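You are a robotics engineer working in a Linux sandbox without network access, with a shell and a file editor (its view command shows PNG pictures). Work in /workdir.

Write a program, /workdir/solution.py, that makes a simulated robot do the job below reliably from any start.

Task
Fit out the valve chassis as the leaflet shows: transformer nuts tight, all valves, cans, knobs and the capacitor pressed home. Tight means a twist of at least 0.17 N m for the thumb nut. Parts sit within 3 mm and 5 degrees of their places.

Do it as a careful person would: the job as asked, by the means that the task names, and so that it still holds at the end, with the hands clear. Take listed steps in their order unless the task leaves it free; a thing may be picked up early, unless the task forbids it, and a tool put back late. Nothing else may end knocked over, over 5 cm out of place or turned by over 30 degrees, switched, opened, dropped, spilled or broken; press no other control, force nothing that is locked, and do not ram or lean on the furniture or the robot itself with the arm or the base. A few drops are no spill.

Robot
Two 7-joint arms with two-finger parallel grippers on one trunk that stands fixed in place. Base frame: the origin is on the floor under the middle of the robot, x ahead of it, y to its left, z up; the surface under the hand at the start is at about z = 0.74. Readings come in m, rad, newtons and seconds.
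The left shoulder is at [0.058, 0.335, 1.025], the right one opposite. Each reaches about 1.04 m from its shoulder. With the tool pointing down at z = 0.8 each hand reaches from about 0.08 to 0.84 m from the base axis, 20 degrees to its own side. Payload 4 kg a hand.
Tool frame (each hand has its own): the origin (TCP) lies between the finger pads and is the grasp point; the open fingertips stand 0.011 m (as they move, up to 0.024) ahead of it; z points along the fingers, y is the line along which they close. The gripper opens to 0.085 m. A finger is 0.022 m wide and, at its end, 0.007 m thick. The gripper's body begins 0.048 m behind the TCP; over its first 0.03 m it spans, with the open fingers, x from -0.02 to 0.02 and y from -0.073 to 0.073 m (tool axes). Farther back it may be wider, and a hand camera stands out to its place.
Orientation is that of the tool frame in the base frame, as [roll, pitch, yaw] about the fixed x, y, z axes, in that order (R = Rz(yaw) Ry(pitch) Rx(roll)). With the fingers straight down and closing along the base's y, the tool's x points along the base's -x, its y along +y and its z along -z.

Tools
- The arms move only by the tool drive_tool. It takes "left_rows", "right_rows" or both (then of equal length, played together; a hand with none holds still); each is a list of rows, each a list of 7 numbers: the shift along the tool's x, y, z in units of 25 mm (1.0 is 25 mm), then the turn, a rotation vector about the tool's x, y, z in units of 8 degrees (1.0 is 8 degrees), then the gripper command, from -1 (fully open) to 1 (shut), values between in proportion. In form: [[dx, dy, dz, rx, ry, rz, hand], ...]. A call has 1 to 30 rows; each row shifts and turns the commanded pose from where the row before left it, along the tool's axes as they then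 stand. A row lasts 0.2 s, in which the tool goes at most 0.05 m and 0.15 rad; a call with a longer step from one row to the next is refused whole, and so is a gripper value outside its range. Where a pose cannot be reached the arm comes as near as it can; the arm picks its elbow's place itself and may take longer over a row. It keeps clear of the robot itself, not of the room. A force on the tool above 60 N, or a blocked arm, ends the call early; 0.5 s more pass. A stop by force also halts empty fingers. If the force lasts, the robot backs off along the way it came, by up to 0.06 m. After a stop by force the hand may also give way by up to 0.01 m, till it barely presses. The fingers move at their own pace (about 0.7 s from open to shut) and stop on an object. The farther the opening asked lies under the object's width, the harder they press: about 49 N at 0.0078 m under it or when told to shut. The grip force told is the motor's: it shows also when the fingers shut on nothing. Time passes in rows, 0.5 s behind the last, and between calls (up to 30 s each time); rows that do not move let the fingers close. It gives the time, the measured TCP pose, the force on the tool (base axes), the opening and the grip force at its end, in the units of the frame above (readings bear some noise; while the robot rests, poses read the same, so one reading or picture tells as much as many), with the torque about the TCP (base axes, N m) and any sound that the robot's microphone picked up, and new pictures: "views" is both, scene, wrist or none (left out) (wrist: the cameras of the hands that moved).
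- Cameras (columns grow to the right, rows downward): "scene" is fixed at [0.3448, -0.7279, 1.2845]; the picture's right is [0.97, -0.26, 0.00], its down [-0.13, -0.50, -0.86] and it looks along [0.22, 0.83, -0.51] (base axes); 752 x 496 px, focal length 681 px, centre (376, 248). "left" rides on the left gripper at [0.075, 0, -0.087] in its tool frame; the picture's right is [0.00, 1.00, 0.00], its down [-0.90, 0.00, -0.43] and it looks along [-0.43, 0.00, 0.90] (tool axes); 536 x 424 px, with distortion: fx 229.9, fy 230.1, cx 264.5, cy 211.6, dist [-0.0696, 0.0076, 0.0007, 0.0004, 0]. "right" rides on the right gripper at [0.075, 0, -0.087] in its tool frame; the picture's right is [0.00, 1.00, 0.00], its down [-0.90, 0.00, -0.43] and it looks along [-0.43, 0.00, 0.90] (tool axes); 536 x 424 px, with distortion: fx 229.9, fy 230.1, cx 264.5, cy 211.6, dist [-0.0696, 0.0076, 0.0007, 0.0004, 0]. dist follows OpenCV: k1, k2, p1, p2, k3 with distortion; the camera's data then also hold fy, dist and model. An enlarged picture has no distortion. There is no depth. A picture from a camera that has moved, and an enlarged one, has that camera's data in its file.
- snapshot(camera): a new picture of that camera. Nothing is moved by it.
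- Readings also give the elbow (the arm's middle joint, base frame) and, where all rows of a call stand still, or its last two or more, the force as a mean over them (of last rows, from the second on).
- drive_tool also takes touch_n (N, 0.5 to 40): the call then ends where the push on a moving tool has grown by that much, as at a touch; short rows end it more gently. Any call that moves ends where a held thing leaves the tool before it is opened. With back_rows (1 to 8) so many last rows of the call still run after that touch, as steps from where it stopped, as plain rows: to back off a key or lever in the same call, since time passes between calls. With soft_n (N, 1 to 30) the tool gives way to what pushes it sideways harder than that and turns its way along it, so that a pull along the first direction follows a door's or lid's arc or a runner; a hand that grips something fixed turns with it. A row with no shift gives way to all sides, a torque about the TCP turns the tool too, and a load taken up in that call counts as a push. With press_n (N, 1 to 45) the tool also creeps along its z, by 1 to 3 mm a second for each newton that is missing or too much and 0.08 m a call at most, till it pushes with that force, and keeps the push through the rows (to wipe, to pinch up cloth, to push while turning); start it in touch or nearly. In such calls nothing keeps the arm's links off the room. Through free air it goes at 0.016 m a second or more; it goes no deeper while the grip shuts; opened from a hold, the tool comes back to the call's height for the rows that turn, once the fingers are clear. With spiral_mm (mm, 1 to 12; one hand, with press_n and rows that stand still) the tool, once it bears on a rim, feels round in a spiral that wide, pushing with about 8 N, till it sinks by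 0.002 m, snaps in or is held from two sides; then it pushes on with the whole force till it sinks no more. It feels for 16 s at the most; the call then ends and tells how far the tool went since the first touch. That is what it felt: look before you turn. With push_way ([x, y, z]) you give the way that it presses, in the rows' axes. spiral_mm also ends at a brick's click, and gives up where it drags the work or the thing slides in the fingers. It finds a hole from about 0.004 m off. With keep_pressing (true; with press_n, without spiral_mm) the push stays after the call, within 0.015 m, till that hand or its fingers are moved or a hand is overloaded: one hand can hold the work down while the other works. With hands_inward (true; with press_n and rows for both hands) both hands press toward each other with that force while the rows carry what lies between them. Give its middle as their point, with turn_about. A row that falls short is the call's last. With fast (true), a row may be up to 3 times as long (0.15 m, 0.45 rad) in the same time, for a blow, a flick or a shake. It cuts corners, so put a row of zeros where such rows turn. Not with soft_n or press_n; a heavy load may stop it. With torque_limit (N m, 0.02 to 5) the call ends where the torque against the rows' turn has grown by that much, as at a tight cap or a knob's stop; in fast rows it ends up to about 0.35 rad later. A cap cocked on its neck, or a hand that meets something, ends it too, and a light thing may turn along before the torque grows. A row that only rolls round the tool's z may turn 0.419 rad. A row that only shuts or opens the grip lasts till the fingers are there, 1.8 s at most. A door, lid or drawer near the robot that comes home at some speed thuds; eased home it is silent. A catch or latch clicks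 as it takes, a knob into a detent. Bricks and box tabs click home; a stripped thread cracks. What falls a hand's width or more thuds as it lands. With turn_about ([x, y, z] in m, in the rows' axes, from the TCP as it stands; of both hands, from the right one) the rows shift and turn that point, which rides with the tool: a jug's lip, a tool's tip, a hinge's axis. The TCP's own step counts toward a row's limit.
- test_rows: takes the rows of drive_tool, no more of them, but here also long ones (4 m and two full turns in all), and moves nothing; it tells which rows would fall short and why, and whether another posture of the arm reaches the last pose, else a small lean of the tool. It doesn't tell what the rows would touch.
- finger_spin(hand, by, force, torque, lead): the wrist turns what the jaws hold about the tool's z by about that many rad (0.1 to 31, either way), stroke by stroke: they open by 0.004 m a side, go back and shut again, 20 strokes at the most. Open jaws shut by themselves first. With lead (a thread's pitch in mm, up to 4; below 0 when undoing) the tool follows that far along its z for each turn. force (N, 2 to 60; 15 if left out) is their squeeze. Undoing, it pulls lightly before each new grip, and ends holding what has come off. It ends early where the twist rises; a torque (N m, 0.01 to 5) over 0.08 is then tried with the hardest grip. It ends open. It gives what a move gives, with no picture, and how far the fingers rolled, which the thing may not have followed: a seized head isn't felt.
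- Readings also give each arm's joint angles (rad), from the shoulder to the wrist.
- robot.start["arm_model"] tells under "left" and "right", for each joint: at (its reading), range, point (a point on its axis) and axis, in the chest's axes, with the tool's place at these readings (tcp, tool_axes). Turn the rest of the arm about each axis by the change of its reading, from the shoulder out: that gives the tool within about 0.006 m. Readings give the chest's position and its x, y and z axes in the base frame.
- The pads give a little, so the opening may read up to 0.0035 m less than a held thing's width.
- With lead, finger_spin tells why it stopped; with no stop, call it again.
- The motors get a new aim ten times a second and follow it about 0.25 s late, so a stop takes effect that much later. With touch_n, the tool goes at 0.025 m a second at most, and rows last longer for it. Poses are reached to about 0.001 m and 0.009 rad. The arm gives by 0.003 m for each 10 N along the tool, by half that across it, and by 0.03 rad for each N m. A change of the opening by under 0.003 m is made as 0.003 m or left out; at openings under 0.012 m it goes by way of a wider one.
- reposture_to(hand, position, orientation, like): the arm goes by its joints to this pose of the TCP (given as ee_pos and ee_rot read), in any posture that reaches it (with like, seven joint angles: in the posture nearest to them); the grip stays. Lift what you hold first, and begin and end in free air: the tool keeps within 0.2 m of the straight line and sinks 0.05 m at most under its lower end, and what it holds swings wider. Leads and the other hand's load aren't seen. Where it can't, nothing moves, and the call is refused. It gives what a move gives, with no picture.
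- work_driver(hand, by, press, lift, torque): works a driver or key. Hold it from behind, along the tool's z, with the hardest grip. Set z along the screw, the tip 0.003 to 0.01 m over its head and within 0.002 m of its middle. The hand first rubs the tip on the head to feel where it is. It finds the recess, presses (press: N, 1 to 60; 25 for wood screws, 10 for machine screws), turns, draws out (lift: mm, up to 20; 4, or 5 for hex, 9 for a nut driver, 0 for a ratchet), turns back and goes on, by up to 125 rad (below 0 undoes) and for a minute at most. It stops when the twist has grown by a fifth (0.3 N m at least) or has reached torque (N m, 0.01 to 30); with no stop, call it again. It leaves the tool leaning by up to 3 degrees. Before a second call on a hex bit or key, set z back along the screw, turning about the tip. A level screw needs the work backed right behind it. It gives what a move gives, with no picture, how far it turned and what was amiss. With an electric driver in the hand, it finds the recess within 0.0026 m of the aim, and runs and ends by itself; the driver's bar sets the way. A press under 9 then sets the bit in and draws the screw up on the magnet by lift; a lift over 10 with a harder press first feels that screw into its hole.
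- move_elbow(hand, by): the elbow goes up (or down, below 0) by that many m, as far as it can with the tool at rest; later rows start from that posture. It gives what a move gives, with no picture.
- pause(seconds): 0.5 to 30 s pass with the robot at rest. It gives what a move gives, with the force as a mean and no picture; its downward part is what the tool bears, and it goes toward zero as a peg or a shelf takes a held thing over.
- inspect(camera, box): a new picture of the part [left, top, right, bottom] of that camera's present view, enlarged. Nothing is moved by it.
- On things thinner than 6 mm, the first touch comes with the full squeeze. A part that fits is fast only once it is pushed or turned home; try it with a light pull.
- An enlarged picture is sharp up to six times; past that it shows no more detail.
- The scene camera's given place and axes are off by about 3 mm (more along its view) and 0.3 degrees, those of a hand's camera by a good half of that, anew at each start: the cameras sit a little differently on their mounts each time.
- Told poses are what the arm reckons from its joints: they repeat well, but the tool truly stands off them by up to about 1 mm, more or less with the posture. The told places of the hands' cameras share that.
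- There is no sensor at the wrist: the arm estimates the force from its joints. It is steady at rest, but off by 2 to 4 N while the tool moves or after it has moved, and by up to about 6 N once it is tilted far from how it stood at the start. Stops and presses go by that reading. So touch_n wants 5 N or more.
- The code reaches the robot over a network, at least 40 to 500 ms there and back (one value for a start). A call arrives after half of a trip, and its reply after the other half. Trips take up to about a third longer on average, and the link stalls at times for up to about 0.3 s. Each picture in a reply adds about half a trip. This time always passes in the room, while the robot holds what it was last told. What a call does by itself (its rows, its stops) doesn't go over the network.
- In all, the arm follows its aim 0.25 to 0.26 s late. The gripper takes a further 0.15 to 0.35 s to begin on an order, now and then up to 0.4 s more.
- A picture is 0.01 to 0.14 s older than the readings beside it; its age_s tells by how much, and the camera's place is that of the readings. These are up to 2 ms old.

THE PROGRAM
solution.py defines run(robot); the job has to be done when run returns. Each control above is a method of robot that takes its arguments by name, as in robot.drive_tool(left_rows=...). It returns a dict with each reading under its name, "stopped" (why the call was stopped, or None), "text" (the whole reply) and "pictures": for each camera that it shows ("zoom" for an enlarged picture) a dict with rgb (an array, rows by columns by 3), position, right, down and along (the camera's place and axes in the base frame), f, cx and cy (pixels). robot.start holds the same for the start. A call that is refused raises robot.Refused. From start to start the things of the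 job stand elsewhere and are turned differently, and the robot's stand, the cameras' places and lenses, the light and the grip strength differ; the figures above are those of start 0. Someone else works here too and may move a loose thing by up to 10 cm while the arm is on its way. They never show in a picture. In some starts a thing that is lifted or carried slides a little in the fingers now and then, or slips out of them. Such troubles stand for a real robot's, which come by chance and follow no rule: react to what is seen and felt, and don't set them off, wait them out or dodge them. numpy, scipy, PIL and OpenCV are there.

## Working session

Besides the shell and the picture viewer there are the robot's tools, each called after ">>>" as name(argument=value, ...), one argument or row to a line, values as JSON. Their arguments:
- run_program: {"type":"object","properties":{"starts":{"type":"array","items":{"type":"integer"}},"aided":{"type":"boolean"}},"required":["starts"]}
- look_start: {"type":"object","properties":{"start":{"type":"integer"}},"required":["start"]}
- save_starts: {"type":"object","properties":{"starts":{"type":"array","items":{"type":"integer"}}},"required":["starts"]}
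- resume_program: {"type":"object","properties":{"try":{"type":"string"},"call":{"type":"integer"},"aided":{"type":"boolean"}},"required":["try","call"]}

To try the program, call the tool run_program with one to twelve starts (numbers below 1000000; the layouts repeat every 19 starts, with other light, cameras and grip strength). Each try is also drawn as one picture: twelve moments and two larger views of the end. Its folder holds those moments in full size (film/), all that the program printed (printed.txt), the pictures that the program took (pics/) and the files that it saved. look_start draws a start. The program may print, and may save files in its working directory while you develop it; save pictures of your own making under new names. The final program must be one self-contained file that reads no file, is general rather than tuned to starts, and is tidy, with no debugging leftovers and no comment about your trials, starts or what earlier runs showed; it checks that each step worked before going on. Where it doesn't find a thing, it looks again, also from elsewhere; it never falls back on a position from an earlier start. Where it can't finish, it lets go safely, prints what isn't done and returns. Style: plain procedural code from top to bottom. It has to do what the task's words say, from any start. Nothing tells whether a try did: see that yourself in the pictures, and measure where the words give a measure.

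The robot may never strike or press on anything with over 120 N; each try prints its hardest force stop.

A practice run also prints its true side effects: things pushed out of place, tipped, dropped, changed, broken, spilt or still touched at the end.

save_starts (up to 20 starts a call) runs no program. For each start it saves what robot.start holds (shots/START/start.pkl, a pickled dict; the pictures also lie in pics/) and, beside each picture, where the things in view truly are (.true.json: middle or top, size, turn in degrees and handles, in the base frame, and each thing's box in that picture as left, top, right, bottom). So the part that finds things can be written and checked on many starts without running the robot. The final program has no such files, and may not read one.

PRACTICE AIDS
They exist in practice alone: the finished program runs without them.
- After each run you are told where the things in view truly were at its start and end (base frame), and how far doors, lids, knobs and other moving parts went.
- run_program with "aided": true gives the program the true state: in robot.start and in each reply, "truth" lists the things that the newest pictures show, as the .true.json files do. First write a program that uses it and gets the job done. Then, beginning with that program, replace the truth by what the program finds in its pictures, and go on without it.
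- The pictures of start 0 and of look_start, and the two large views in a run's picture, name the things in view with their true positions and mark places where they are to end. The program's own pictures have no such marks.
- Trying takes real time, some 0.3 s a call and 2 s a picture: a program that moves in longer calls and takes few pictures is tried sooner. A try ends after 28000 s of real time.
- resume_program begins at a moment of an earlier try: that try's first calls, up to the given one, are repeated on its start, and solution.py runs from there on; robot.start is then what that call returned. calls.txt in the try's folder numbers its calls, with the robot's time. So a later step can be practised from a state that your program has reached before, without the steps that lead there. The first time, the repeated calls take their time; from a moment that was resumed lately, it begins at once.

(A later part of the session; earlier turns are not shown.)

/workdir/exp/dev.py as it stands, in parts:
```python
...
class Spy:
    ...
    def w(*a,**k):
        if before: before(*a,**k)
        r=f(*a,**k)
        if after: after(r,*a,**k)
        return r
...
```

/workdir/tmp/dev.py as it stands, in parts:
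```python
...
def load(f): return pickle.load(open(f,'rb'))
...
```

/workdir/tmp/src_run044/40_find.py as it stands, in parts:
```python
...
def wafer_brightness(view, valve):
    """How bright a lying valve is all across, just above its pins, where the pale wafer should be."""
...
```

```bash
cd /workdir; sed -n 215,330p src/40_find.py; cat > tmp/wafer3.py <<'EOF'
import pickle,numpy as np
from itertools import product
D=sum((pickle.load(open(f'/workdir/tmp/wafer{i}.pkl','rb')) for i in (0,1)),[])
D=[(*d[:4],d[4] if d[3] or d[0]=='045_start392' else d[4][::-1]) for d in D]
for lo,hi,wt in product((10,),(24,34),(0,.1,.2,.3)):
    out=[]
    for kind in ('small valve','tall valve','large valve'):
        M=[]
        for d in D:
            if d[2]!=kind: continue
            s=[f+wt*min(np.convolve(p[lo:hi+1],np.ones(5)/5,'valid').max(),.3) for f,p,_ in d[4]];M.append(s[0]-s[1])
        out.append((kind[:1],len(M),np.sort(M)[:6].round(2).tolist()))
    print(lo/2,hi/2,wt,*out)
EOF
python3 tmp/wafer3.py
```

```text
def views_of(views, part, known, most, scale, half=0.09):
    """Top views round a part, from the cameras nearest above it that see it past the known things."""
    neighbours = [item for item in known if item.kind in PARTS and np.linalg.norm(item.centre - part.centre) < 0.12]
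    solids, ray = [solid for item in neighbours for solid in solids_of(item)], np.linspace(0.02, 0.1, 9)[:, None]
    near = sorted(views, key=lambda view: awkwardness(view, part.centre))[:most + 1]
    near = near[:1] + [view for view in near[1:] if margin_in(view, part.centre) >= 50]
    clear = [view for view in near if clearance(part.centre + ray * unit(view.position - part.centre), solids) > 0]
    return [set_background(top_view(view, part.centre, half, scale), known) for view in (clear or near)[:most]]


def brightness_at(view, points):
    pixels = project(view, points).astype(np.float32)
    return cv2.remap(view.image[..., 2], pixels[..., 0], pixels[..., 1], cv2.INTER_LINEAR)


def base_shows(view, can):
    """Whether the end of a lying can that is taken for its base shows thin bright pins, or a dark opening."""
    model, axis = SHAPES[can.kind], can.axes[:, 2]
    across = can.centre - axis * model.length / 2 + np.linspace(-0.012, 0.012, 61)[:, None] * np.cross(UP, axis)
    if not model.pins:
        return brightness_at(view, across[16:-16] + np.linspace(-0.005, 0.005, 7)[:, None, None] * UP).mean() < -1.85
    profile = brightness_at(view, across + np.linspace(0.0015, 0.006, 10)[:, None, None] * axis).mean(0, keepdims=True)
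    return cv2.morphologyEx(profile, cv2.MORPH_TOPHAT, np.ones((1, 7)))[0, 7:-7].max() > 0.2


def top_shows(view, can):
    """Whether a can on end has its top up: the capacitor's isn't blue, and the others have a ring round a dark spot."""
    face = top_view(view, can.centre + UP * SHAPES[can.kind].length / 2, 0.0165, 2000).image
    if can.kind == "capacitor":
        return np.median(face[23:-23, 23:-23, 1]) < 1.45
    shade = cv2.blur(face @ np.float32([0.3, 0, 1]), (5, 5))
    ring = np.abs(np.hypot(*np.indices((23, 23)) - 11) - 11) < 0.6
    return (cv2.erode(shade, np.uint8(ring)) - shade)[13:-13, 13:-13].max() > 0.3


def collar_shows(view, nut):
    """Whether more than a narrow hole breaks the even face of a nut that stands on end."""
    face = top_view(view, nut.centre + 0.008 * UP, 0.0095, 4000).image
    face = face[np.hypot(*np.indices(face.shape[:2]) - len(face) // 2) <= len(face) // 2]
    return (np.linalg.norm((face - np.median(face, axis=0)) * [0.2, 0.2, 1], axis=1) > 0.3).mean() > 0.15


def wafer_brightness(view, valve):
    """How bright a lying valve is all across, just above its pins, where the pale wafer should be."""
    model, axis, angles = SHAPES[valve.kind], valve.axes[:, 2], np.linspace(-0.7, 0.7, 15)
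    facing = tool_axes(view.position - valve.centre, axis).T[:2]
    arc = model.radius * np.column_stack([np.cos(angles), np.sin(angles)]) @ facing
    arcs = valve.centre + (np.linspace(0.005, 0.012, 15)[:, None, None] - model.length / 2) * axis + arc
    return min(np.convolve(np.percentile(brightness_at(view, arcs), 25, axis=1), np.ones(5) / 5, "valid").max(), 0.3)


def right_way_round(views, known, part):
    """A lying valve, or a can or nut on end that is seen from above, with its base where the pictures show it."""
    view = min(views, key=lambda view: awkwardness(view, part.centre))
    if part.kind in (*CANS, "nut") and not is_lying(part) and unit(view.position - part.centre)[2] > 0.65:
        upright = top_shows(view, part) if part.kind in CANS else not collar_shows(view, part)
        return thing(part.kind, part.centre, np.eye(3) if upright else HALF_TURN)
    if not is_lying(part) or not SHAPES[part.kind].dome:
        return part
    top, = views_of([view], part, known, 1, 1400)
    ways = [match(top, way, 0.008) for way in (part, flipped(part))]
    return max(ways, key=lambda way: way.fit + 0.3 * wafer_brightness(view, way))


def right_way_up(view, known, part):
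    """A part resting in the way that fits the picture best; in a tie, as it was thought to.

    Which end of a long part or of a standing nut is its base is not decided here."""
    foot, pixel = part.centre[2] - half_height(part.kind, part.axes), project(view, part.centre)
    coarse, fine = (views_of([view], part, known, 1, scale, 0.14) for scale in (600, 2000))
    ways = [thing(part.kind, back_project(view, pixel, foot + half_height(part.kind, axes)), axes)
            for axes in resting_turns(part.kind)]
    ways = [best_of([match_all(coarse, way, 0.012) for way in group])
            for _, group in groupby(ways, lambda way: np.round(way.axes[2]).tolist())]
    ways += [flipped(way) for way in ways if is_lying(way)]
    ways = [refine(fine, way, 0.005, (6, 3, 1.5) if has_heading(way) else ()) for way in ways]
    best = max(ways, key=lambda way: way.fit + 0.01 * (way.axes[:, 2] @ part.axes[:, 2] > 0.7))
    if part.kind not in FLAT_PARTS:
        return best if is_lying(best) != is_lying(part) and best.fit > max(part.fit + 0.08, 0.7) else part
    return part if part.kind == "nut" and not is_lying(best) and not is_lying(part) else best


def merit(part):
    """A match's fit beside what is usual for its kind, less a doubt where it rests in an unlikely way."""
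    doubt = 0.05 * capsized(part) if part.kind in FLAT_PARTS else 0.15 * (not is_lying(part))
    return part.fit / USUAL_FIT.get(part.kind, 0.85) - doubt


def rests_soundly(job, part):
    """Whether a part's lowest point is at the height of what lies under it."""
    foot = part.centre[2] - half_height(part.kind, part.axes)
    return on_bench(job, part.centre) and abs(foot - floor_at(job, part.centre)) < 0.01


def candidates_at(job, views, view, place, kinds, known):
    """The likeliest parts, of these kinds, to be what a picture shows at a place."""
    top = set_background(top_view(view, place, 0.11, 330), known)
    rough = []
    for kind in kinds:
        matches = [match(top, pose, SHAPES[kind].length / 3 + 0.01) for pose in resting_poses(job, kind, view, place)]
        matches = sorted((part for part in matches if part.fit > 0.1), key=merit, reverse=True)
        for lying in (True, False):
            rough += islice((part for part in matches if is_lying(part) == lying and rests_soundly(job, part)), 1)
    return [refine(views_of(views, part, known, 2, 700), part, 0.006, (6, 3)) for part in sorted(rough, key=merit)[-4:]]


def likeliest_set(candidates, credits, wanted):
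    """The candidates of the highest credit in all that neither overlap nor outnumber their kind."""
    if not candidates:
        return []
    clashes = [np.isin(range(len(candidates)), (i, j)) for (i, a), (j, b) in combinations(enumerate(candidates), 2)
               if np.linalg.norm(a.centre - b.centre) < 0.07 and (overlap(a, b) or overlap(b, a))]
    kinds = [[part.kind == kind for part in candidates] for kind in wanted]
    limits = np.array(kinds + clashes, float), 0, [*wanted.values()] + [1] * len(clashes)
5.0 12.0 0 ('s', 163, [-0.13, -0.09, -0.06, -0.05, 0.01, 0.01]) ('t', 144, [-0.1, -0.09, -0.07, -0.07, -0.07, -0.06]) ('l', 109, [-0.28, 0.26, 0.26, 0.27, 0.27, 0.28])
5.0 12.0 0.1 ('s', 163, [-0.06, -0.02, -0.0, 0.03, 0.07, 0.08]) ('t', 144, [-0.1, -0.09, -0.08, -0.03, -0.01, -0.0]) ('l', 109, [-0.21, 0.19, 0.2, 0.2, 0.22, 0.24])
5.0 12.0 0.2 ('s', 163, [0.01, 0.04, 0.06, 0.12, 0.12, 0.13]) ('t', 144, [-0.13, -0.12, -0.09, 0.02, 0.03, 0.07]) ('l', 109, [-0.15, 0.12, 0.13, 0.14, 0.16, 0.19])
5.0 12.0 0.3 ('s', 163, [0.08, 0.11, 0.11, 0.14, 0.19, 0.2]) ('t', 144, [-0.16, -0.15, -0.1, 0.04, 0.1, 0.13]) ('l', 109, [-0.09, 0.04, 0.05, 0.06, 0.07, 0.13])
5.0 17.0 0 ('s', 163, [-0.13, -0.09, -0.06, -0.05, 0.01, 0.01]) ('t', 144, [-0.1, -0.09, -0.07, -0.07, -0.07, -0.06]) ('l', 109, [-0.28, 0.26, 0.26, 0.27, 0.27, 0.28])
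5.0 17.0 0.1 ('s', 163, [-0.06, -0.02, -0.01, 0.02, 0.07, 0.08]) ('t', 144, [-0.04, -0.02, -0.01, -0.01, -0.01, -0.01]) ('l', 109, [-0.21, 0.17, 0.18, 0.2, 0.21, 0.23])
5.0 17.0 0.2 ('s', 163, [0.0, 0.04, 0.04, 0.1, 0.12, 0.12]) ('t', 144, [0.02, 0.02, 0.05, 0.06, 0.06, 0.06]) ('l', 109, [-0.15, 0.08, 0.09, 0.12, 0.16, 0.17])
5.0 17.0 0.3 ('s', 163, [0.07, 0.09, 0.11, 0.14, 0.17, 0.18]) ('t', 144, [0.04, 0.08, 0.09, 0.1, 0.12, 0.12]) ('l', 109, [-0.09, -0.01, 0.01, 0.04, 0.05, 0.08])
```

```bash
cd /workdir && cat tmp/wafer.py; cat > tmp/wafer4.py <<'EOF'
import pickle,numpy as np
D=sum((pickle.load(open(f'/workdir/tmp/wafer{i}.pkl','rb')) for i in (0,1)),[])
for d in D:
    if d[2]!='large valve': continue
    m=d[4][0][0]-d[4][1][0]
    if m<0.27: print(d[:4], [(round(w[0],2),np.round(w[2],4)) for w in d[4]])
EOF
python3 tmp/wafer4.py; sed -n 1,80p src/15_models.py
```

```text
exec(open('/workdir/tmp/dev.py').read())
import re,os
part_no=int(sys.argv[1]);D=[]
runs=sorted(r for r in glob.glob('/workdir/runs/0[34]*_start*') if os.path.exists(r+'/log.txt') and glob.glob(r+'/truth*.pkl'))[part_no::2]
for r in runs:
    run=r.split('/')[-1];lines=open(r+'/log.txt').read().split('\n')
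    for i,l in enumerate(lines[:-1]):
        m=re.match(r'  after  (\w+ valve) \[([^]]*)\] ax\[([^]]*)\]',lines[i+1])
        if 'look_closely>look PIC' not in l or not m: continue
        n=int(l.split()[0]);kind=m.group(1);c=np.array(m.group(2).split(),float);ax=np.array(m.group(3).split(),float)
        if abs(ax[2])>.5: continue
        try:
            f=max((f for f in glob.glob(r+'/s*.pkl') if int(f[-7:-4])<=n),key=lambda f:f[-7:]);job=SimpleNamespace(**load(f))
            T=load(max(f for f in glob.glob(r+'/truth*.pkl') if int(f[-7:-4])<=n))
            t=min((t for t in T if t['name']==kind),key=lambda t:np.linalg.norm(np.array(t['centre'])-c))
        except Exception as e: continue
        if np.linalg.norm(np.array(t['centre'])-c)>.012: continue
        way=heading(np.radians(t.get('turn',t.get('yaw'))+90))
        if abs(way@ax)<.9: continue
        part=thing(kind,c,tool_axes(-UP,unit(ax)*np.sign(way@ax)))
        known=fixtures(job)+[p for p in job.loose if np.linalg.norm(p.centre-c)>.015]
        p=load(f'{r}/pic{n:03d}.pkl');view=make_view(p,p['hand'],job.mount[p['hand']])
        top,=views_of([view],part,known,1,1400);row=[]
        for w in (match(top,w,.008) for w in (part,flipped(part))):
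            model, axis, angles = SHAPES[w.kind], w.axes[:, 2], np.linspace(-0.7, 0.7, 15)
            arc = model.radius * np.column_stack([np.cos(angles), np.sin(angles)]) @ tool_axes(view.position - w.centre, axis).T[:2]
            arcs = w.centre + (np.arange(0,.0221,.0005)[:, None, None] - model.length / 2) * axis + arc
            row.append((w.fit,np.percentile(brightness_at(view, arcs), 25, axis=1),(w.centre-t['centre'])@axis))
        D.append((run,n,kind,way@ax>0,row))
pickle.dump(D,open(f'/workdir/tmp/wafer{part_no}.pkl','wb'));print(len(runs),len(D))
('032_start304', 246, 'large valve', np.False_) [(0.44, np.float64(0.0002)), (0.74, np.float64(0.007))]
('032_start309', 150, 'large valve', np.False_) [(0.37, np.float64(0.0085)), (0.73, np.float64(-0.0012))]
('037_start332', 115, 'large valve', np.False_) [(0.48, np.float64(0.0013)), (0.77, np.float64(0.0016))]
('037_start342', 166, 'large valve', np.False_) [(0.36, np.float64(0.0025)), (0.68, np.float64(0.0044))]
('039_start356', 100, 'large valve', np.False_) [(0.36, np.float64(0.0053)), (0.63, np.float64(-0.001))]
('039_start356', 151, 'large valve', np.False_) [(0.38, np.float64(0.0041)), (0.63, np.float64(-0.0004))]
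('039_start356', 308, 'large valve', np.False_) [(0.24, np.float64(0.0068)), (0.71, np.float64(0.0022))]
('039_start356', 413, 'large valve', np.True_) [(0.25, np.float64(0.0041)), (0.53, np.float64(0.0022))]
('039_start356', 465, 'large valve', np.False_) [(0.31, np.float64(0.0071)), (0.75, np.float64(0.0002))]
('039_start356', 571, 'large valve', np.False_) [(0.32, np.float64(0.0048)), (0.72, np.float64(0.0024))]
('039_start358', 140, 'large valve', np.False_) [(-0.45, np.float64(0.007)), (0.59, np.float64(0.0008))]
('039_start358', 286, 'large valve', np.False_) [(0.07, np.float64(-0.014)), (0.55, np.float64(0.003))]
('039_start358', 338, 'large valve', np.False_) [(-0.14, np.float64(0.0111)), (0.55, np.float64(-0.0036))]
('039_start358', 443, 'large valve', np.False_) [(0.35, np.float64(0.0075)), (0.74, np.float64(0.0005))]
('039_start358', 539, 'large valve', np.False_) [(0.28, np.float64(0.0052)), (0.71, np.float64(0.0039))]
('042_start366', 118, 'large valve', np.False_) [(0.42, np.float64(0.0076)), (0.76, np.float64(-0.0002))]
('042_start370', 116, 'large valve', np.False_) [(0.43, np.float64(0.0019)), (0.76, np.float64(0.0008))]
('038_start347', 116, 'large valve', np.False_) [(0.41, np.float64(0.0076)), (0.74, np.float64(-0.0001))]
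('038_start351', 149, 'large valve', np.False_) [(0.33, np.float64(0.0029)), (0.73, np.float64(0.0004))]
('039_start357', 88, 'large valve', np.False_) [(0.03, np.float64(-0.0084)), (0.6, np.float64(0.0002))]
('039_start357', 241, 'large valve', np.False_) [(0.03, np.float64(-0.0072)), (0.58, np.float64(-0.0008))]
('039_start357', 395, 'large valve', np.False_) [(0.05, np.float64(-0.0076)), (0.58, np.float64(-0.0005))]
('039_start357', 490, 'large valve', np.False_) [(0.34, np.float64(0.0051)), (0.68, np.float64(0.0012))]
('039_start359', 235, 'large valve', np.False_) [(0.44, np.float64(0.0068)), (0.78, np.float64(0.0003))]
('039_start359', 285, 'large valve', np.False_) [(0.06, np.float64(-0.0088)), (0.69, np.float64(0.0006))]
('039_start359', 481, 'large valve', np.False_) [(0.15, np.float64(0.0023)), (0.59, np.float64(-0.0007))]
('039_start359', 533, 'large valve', np.False_) [(0.16, np.float64(0.0028)), (0.66, np.float64(-0.0008))]
('039_start359', 585, 'large valve', np.False_) [(0.33, np.float64(0.0093)), (0.7, np.float64(-0.0003))]
('042_start361', 116, 'large valve', np.False_) [(0.47, np.float64(0.005)), (0.72, np.float64(0.0021))]
('042_start365', 116, 'large valve', np.True_) [(0.78, np.float64(-0.0)), (0.52, np.float64(0.0071))]


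# ---------------------------------------------------------------- what the things look like (mm, RGB)

def features(rgb):
    """Colours as two hue values and a brightness, all zero on the bench mat."""
    def raw(colour):
        red, green, blue = np.moveaxis(np.asarray(colour, np.float32), -1, 0)
        total = red + green + blue + 30
        return np.stack([10 * (red - green) / total, 10 * (blue - green) / total, np.log(total)], -1)
    return raw(rgb) - raw(MAT)


def band(low, high, radius, colour, at=(0, 0), taper=1.0, glass=0.0):
    """A round piece of a shape, from `low` to `high` along the shape's axis.

    With `glass` it takes on the hue of what lies under it, and that share of its brightness."""
    angles = np.arange(12) * np.pi / 6
    return prism(low, high, 1.02 * radius * np.column_stack([np.cos(angles), np.sin(angles)]), colour, at, taper, glass)


def block(low, high, size, colour, at=(0, 0)):
    corners = np.tile([[1, 1], [-1, 1], [-1, -1], [1, -1]], (3, 1))
    return prism(low, high, corners * size / 2, colour, at, 1.0, 0.0)


def prism(low, high, outline, colour, at, taper, glass):
    points = np.column_stack([np.vstack([outline, outline * taper]) + at, np.repeat([low, high], 12)])
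    return points, [*features(colour).tolist(), 1.0], glass


def shape(pieces, length, radius=0.0, count=0, pins=0.0, dome=0.0):
    """A kind of thing. Its frame lies at the middle of its length, with z from its base to its top."""
    points = (np.array([piece[0] for piece in pieces]) - [0, 0, length / 2]) / 1000
    return SimpleNamespace(points=points, colours=np.array([piece[1] for piece in pieces]),
                           glass=np.array([piece[2] for piece in pieces]),
                           length=length / 1000, radius=radius / 1000, count=count, pins=pins / 1000, dome=dome / 1000)


def valve(length, radius, count, pins, base, base_colour):
    tint, dome = (31, 59, 47), length - 0.6 * radius
    return shape([band(base, dome, radius, tint, glass=1.8),
                  band(dome, length, 0.9 * radius, tint, taper=0.5, glass=1.0),
                  band(0, 6.5, pins, (95, 115, 105)),
                  band(6.5, base, radius, base_colour),
                  band(base, dome, 0.7 * radius, (62, 68, 62)),
                  band(dome, length - 1.5, 0.75 * radius, (62, 73, 66), taper=0.5)],
                 length, radius, count, pins, dome=radius)


def standing_valve(length, radius, base):
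    equator = length - radius
    return shape([band(6.5, base, radius, (12, 26, 20), glass=0.5),
                  band(base, equator, radius, (52, 96, 79), glass=0.5),
                  band(base, equator, 0.62 * radius, (24, 48, 39), glass=0.5),
                  band(equator - 0.25 * radius, equator + 0.25 * radius, 0.97 * radius, (42, 62, 57)),
                  band(equator + 0.25 * radius, equator + 0.35 * radius, 0.75 * radius, (100, 100, 103)),
                  band(equator + 0.4 * radius, equator + 0.5 * radius, 0.27 * radius, (195, 195, 200))], length)


def transformer(side, face):
    size = SIZES["transformer"]
    return shape([block(0.2, 35, size, side), block(0.1, 0.2, size, face), block(35, 35.1, size, face),
                  block(35.1, 37, (44, 24), YELLOW),
                  *[band(low, low + 0.1, 3.8, BLACK, (0, y)) for low in (0, 35.1) for y in (-26, 26)]], 37, 26, 1)


def nut(collar, side, face):
    return shape([band(0, 0.1, 4, BORE), band(0.1, 0.2, 7, face), band(0.2, 5, 7, collar), band(5, 5.1, 12.4, face),
                  band(5.1, 15.8, 12.4, side), band(15.8, 15.9, 12.4, face), band(15.9, 16, 3, BORE)], 16, 12.6, 2)


def knob(side, face, inlay):
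    return shape([band(0, 0.1, 3.3, BORE), band(0.1, 0.2, 12.8, face), band(0.2, 16, 12.8, side),
                  band(16, 17.9, 12.8, face, taper=0.86), band(17.9, 18, 8, inlay)], 18, 12.8, 2)


def rack(size, holes):
    return shape([block(0, 15, size, RACK_SIDE), block(15, 15.1, size, WOOD),
                  *[band(15.1, 15.2, radius, (85, 65, 45), (x, y)) for x, y, radius in holes]], 15)
```

```bash
cd /workdir && python3 - <<'EOF'
p='src/40_find.py'
s=open(p).read()
s=s.replace("np.linspace(0.005, 0.012, 15)[:, None, None] - model.length / 2","np.linspace(0.005, 0.017, 25)[:, None, None] - model.length / 2")
old="""    return max(ways, key=lambda way: way.fit + 0.3 * wafer_brightness(view, way))
"""
new="""    has_wafer = part.kind != "large valve"
    return max(ways, key=lambda way: way.fit + 0.3 * has_wafer * wafer_brightness(view, way))
"""
assert old in s
s=s.replace(old,new)
open(p,'w').write(s)
EOF
./build.sh && awk 'length>120' solution.py | wc -l && wc -l solution.py && python3 -m pyflakes solution.py; cat tmp/mockrun.sh; cat src/10_head.py src/90_run.py
```

```text
0
1837 solution.py
# run the built solution.py (with harness) on the mock, full perception
mkdir -p /tmp/mk_start$1; cd /tmp/mk_start$1; rm -f *; OMP_NUM_THREADS=1 python3 - <<PY
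import sys,runpy;sys.argv=['x','-p']
exec(open('/workdir/tmp/mock.py').read())
m=Mock($1%19);runpy.run_path('/workdir/solution.py')['run'](m);print($1,'done',len(m.done),'t',round(m.t),'cpu',round(m.cput))
PY
grep -E "TROUBLE|END" log.txt | head
"""Fit out the valve chassis in the leaflet's order."""
from contextlib import suppress
from functools import cache
from itertools import combinations, groupby, islice, product
from types import SimpleNamespace

import cv2
import numpy as np
from scipy.optimize import least_squares, milp
from scipy.spatial.transform import Rotation

HANDS = ("left", "right")
OTHER = {"left": "right", "right": "left"}
SIDE = {"left": 1.0, "right": -1.0}
UP, HALF_TURN = np.array([0.0, 0.0, 1.0]), np.diag([1.0, -1.0, -1.0])
TABLE, FAR_EDGE = 0.74, 0.97
FULL_OPEN = 0.085
MAT = np.array([80.0, 140.0, 118.0])
CAMERA_AT = np.array([0.075, 0.0, -0.087])
CAMERA_AXES = np.array([[0.0, -0.903, -0.43], [1.0, 0.0, 0.0], [0.0, -0.43, 0.903]])
PICTURE_SIZE, FOCAL = np.array([536, 424]), 230
SHOULDER = {hand: np.array([0.058, 0.335 * SIDE[hand], 1.025]) for hand in HANDS}
UPPER_ARM, FOREARM, WRIST_BACK = 0.4208, 0.3143, 0.3095
MAX_STRETCH, LOADED_STRETCH = 0.732, 0.705
USUAL_JOINTS = [0.0, 0.45, 0.0, 1.35, 0.0, 1.35, 0.0]
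LEAST_JOINTS, MOST_JOINTS = [-1.7, 0.0, -1.7, 0.0, -2.3, -0.5, -3.0], [1.7, 1.5, 1.7, 2.6, 2.3, 2.02, 3.0]
ARM_STIFFNESS, PRESS_SLANT, GRIP_SHARE = 1500, 0.33, 0.66
DETOUR, LOOK_SLACK = 12.0, 0.1


class Trouble(Exception):
    """A step did not work out as it should."""


# ---------------------------------------------------------------- geometry

def unit(v):
    v = np.asarray(v, float)
    return v / np.linalg.norm(v)


def turn(vector):
    """Rotation matrix of a rotation vector."""
    x, y, z = vector
    angle = np.sqrt(x * x + y * y + z * z)
    if angle < 1e-12:
        return np.eye(3)
    k = np.array([[0, -z, y], [z, 0, -x], [-y, x, 0]]) / angle
    return np.eye(3) + np.sin(angle) * k + (1 - np.cos(angle)) * k @ k


def turn_vector(matrix):
    return Rotation.from_matrix(matrix).as_rotvec()


def yawed(angle):
    return turn([0.0, 0.0, angle])


def heading(angle):
    return np.array([np.cos(angle), np.sin(angle), 0.0])


def swing(a, b):
    """Rotation vector of the shortest turn from direction a to direction b."""
    axis = np.cross(a, b)
    size = np.linalg.norm(axis)
    return axis * (np.arctan2(size, a @ b) / size) if size > 1e-9 else np.zeros(3)


def tool_axes(camera_side, pointing):
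    """Tool orientation with the fingers along `pointing` and the camera toward `camera_side`."""
    z = unit(pointing)
    x = unit(camera_side - z * (camera_side @ z))
    return np.column_stack([x, np.cross(z, x), z])


def tip_ahead(opening):
    """How far the fingertips stand ahead of the TCP at this opening."""
    return np.sqrt(0.0575 ** 2 - (opening / 2 - 0.0057) ** 2) - 0.033


def lowest_tip(axes):
    """The point, in the tool frame, with which the shut fingers first touch a level surface."""
    return np.array([-0.011 * np.clip(axes[2, 0] / 0.1, -1, 1), 0, tip_ahead(0.0)])


# ---------------------------------------------------------------- the job

def choose_pick(job, kind, place):
    """The easiest part of this kind, or else a neighbour that has to go first; and the place that it is meant for."""
    parts = [part for part in job.loose if part.kind == kind]
    if not parts:
        raise Trouble(f"no loose {kind} is to be seen")
    in_the_way = [part for part in parts if on_chassis(job, part)]
    centres = np.array([part.centre for part in parts])
    neighbours = [other for other in job.loose if other.kind != kind and clearance(centres, solids_of(other)) < 0.06]
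    for choice, goal in ((in_the_way, place), (parts, place), (neighbours, None)):
        hopeful = [part for part in choice
                   if sum(np.linalg.norm(pose[0] - part.centre) < 0.05 for pose in job.failed_grasps) < 3]
        plans = [plan for plan in (plan_pick(job, part, goal) for part in hopeful) if plan.cost < np.inf]
        if plans:
            return min(plans, key=lambda plan: plan.cost), goal
    job.failed_grasps = []
    nudge(job, parts[0])
    raise Trouble(f"the {kind} had to be drawn into the open")


def fit_part(job, kind, place):
    """Fetch a part of this kind, by way of a handier spot if need be, and fit it at its place."""
    for _ in range(5):
        plan = pick(job, *choose_pick(job, kind, place))
        if not lift(job, plan.hand, plan.part):
            return finish_in_place(job, plan.hand, plan.part, kind, place)
        if plan.aside:
            put_aside(job, plan.hand, pickers_for(job, kind, place))
            if capsized(plan.part):
                raise Trouble(f"the {plan.part.kind} had to be tipped over")
            continue
        if plan.receiving:
            hand_over(job, plan.hand, plan.receiving)
        return install(job, OTHER[plan.hand] if plan.receiving else plan.hand, place)
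    raise Trouble(f"no grasp brings the {kind} to its place")


def free_hands(job):
    """Put down whatever the hands still hold."""
    for hand in HANDS:
        if job.hold[hand]:
            put_aside(job, hand, HANDS)


def run(robot):
    """Take the leaflet's steps one by one. After any setback, look the whole bench over and try again."""
    job = SimpleNamespace(robot=robot, now=robot.start, chassis=None, furniture=[], loose=[], fitted=[], wall=0.67,
                          ghosts=[], failed_grasps=[], unreached=[], sweeps=0, calibrated=False, give=np.zeros(3),
                          turned=0.0, mount={hand: np.zeros(6) for hand in HANDS}, hold=dict.fromkeys(HANDS),
                          opening=dict.fromkeys(HANDS, FULL_OPEN))
    job.aim = {hand: pose_of(job, hand) for hand in HANDS}
    unsure, setbacks = True, 0
    while len(job.fitted) < len(STEPS) and setbacks < 12:
        try:
            if unsure:
                free_hands(job)
                survey(job)
            fit_part(job, *STEPS[len(job.fitted)])
            unsure, setbacks = False, 0
        except (Trouble, robot.Refused) as trouble:
            print(f"Setback: {trouble}.")
            unsure, setbacks = True, setbacks + 1
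    for kind, _ in STEPS[len(job.fitted):]:
        print(f"Not done: {kind}.")
    try:
        free_hands(job)
        travel(job, {hand: parked(job, hand) for hand in HANDS})
    except (Trouble, robot.Refused) as trouble:
        print(f"The hands are not clear: {trouble}.")
python3.13: No module named pyflakes
```

```bash
cd /workdir && cp solution.py tmp/solution_run046.py && rm -rf tmp/src_run046 && cp -r src tmp/src_run046
```

```text
(no output)
```

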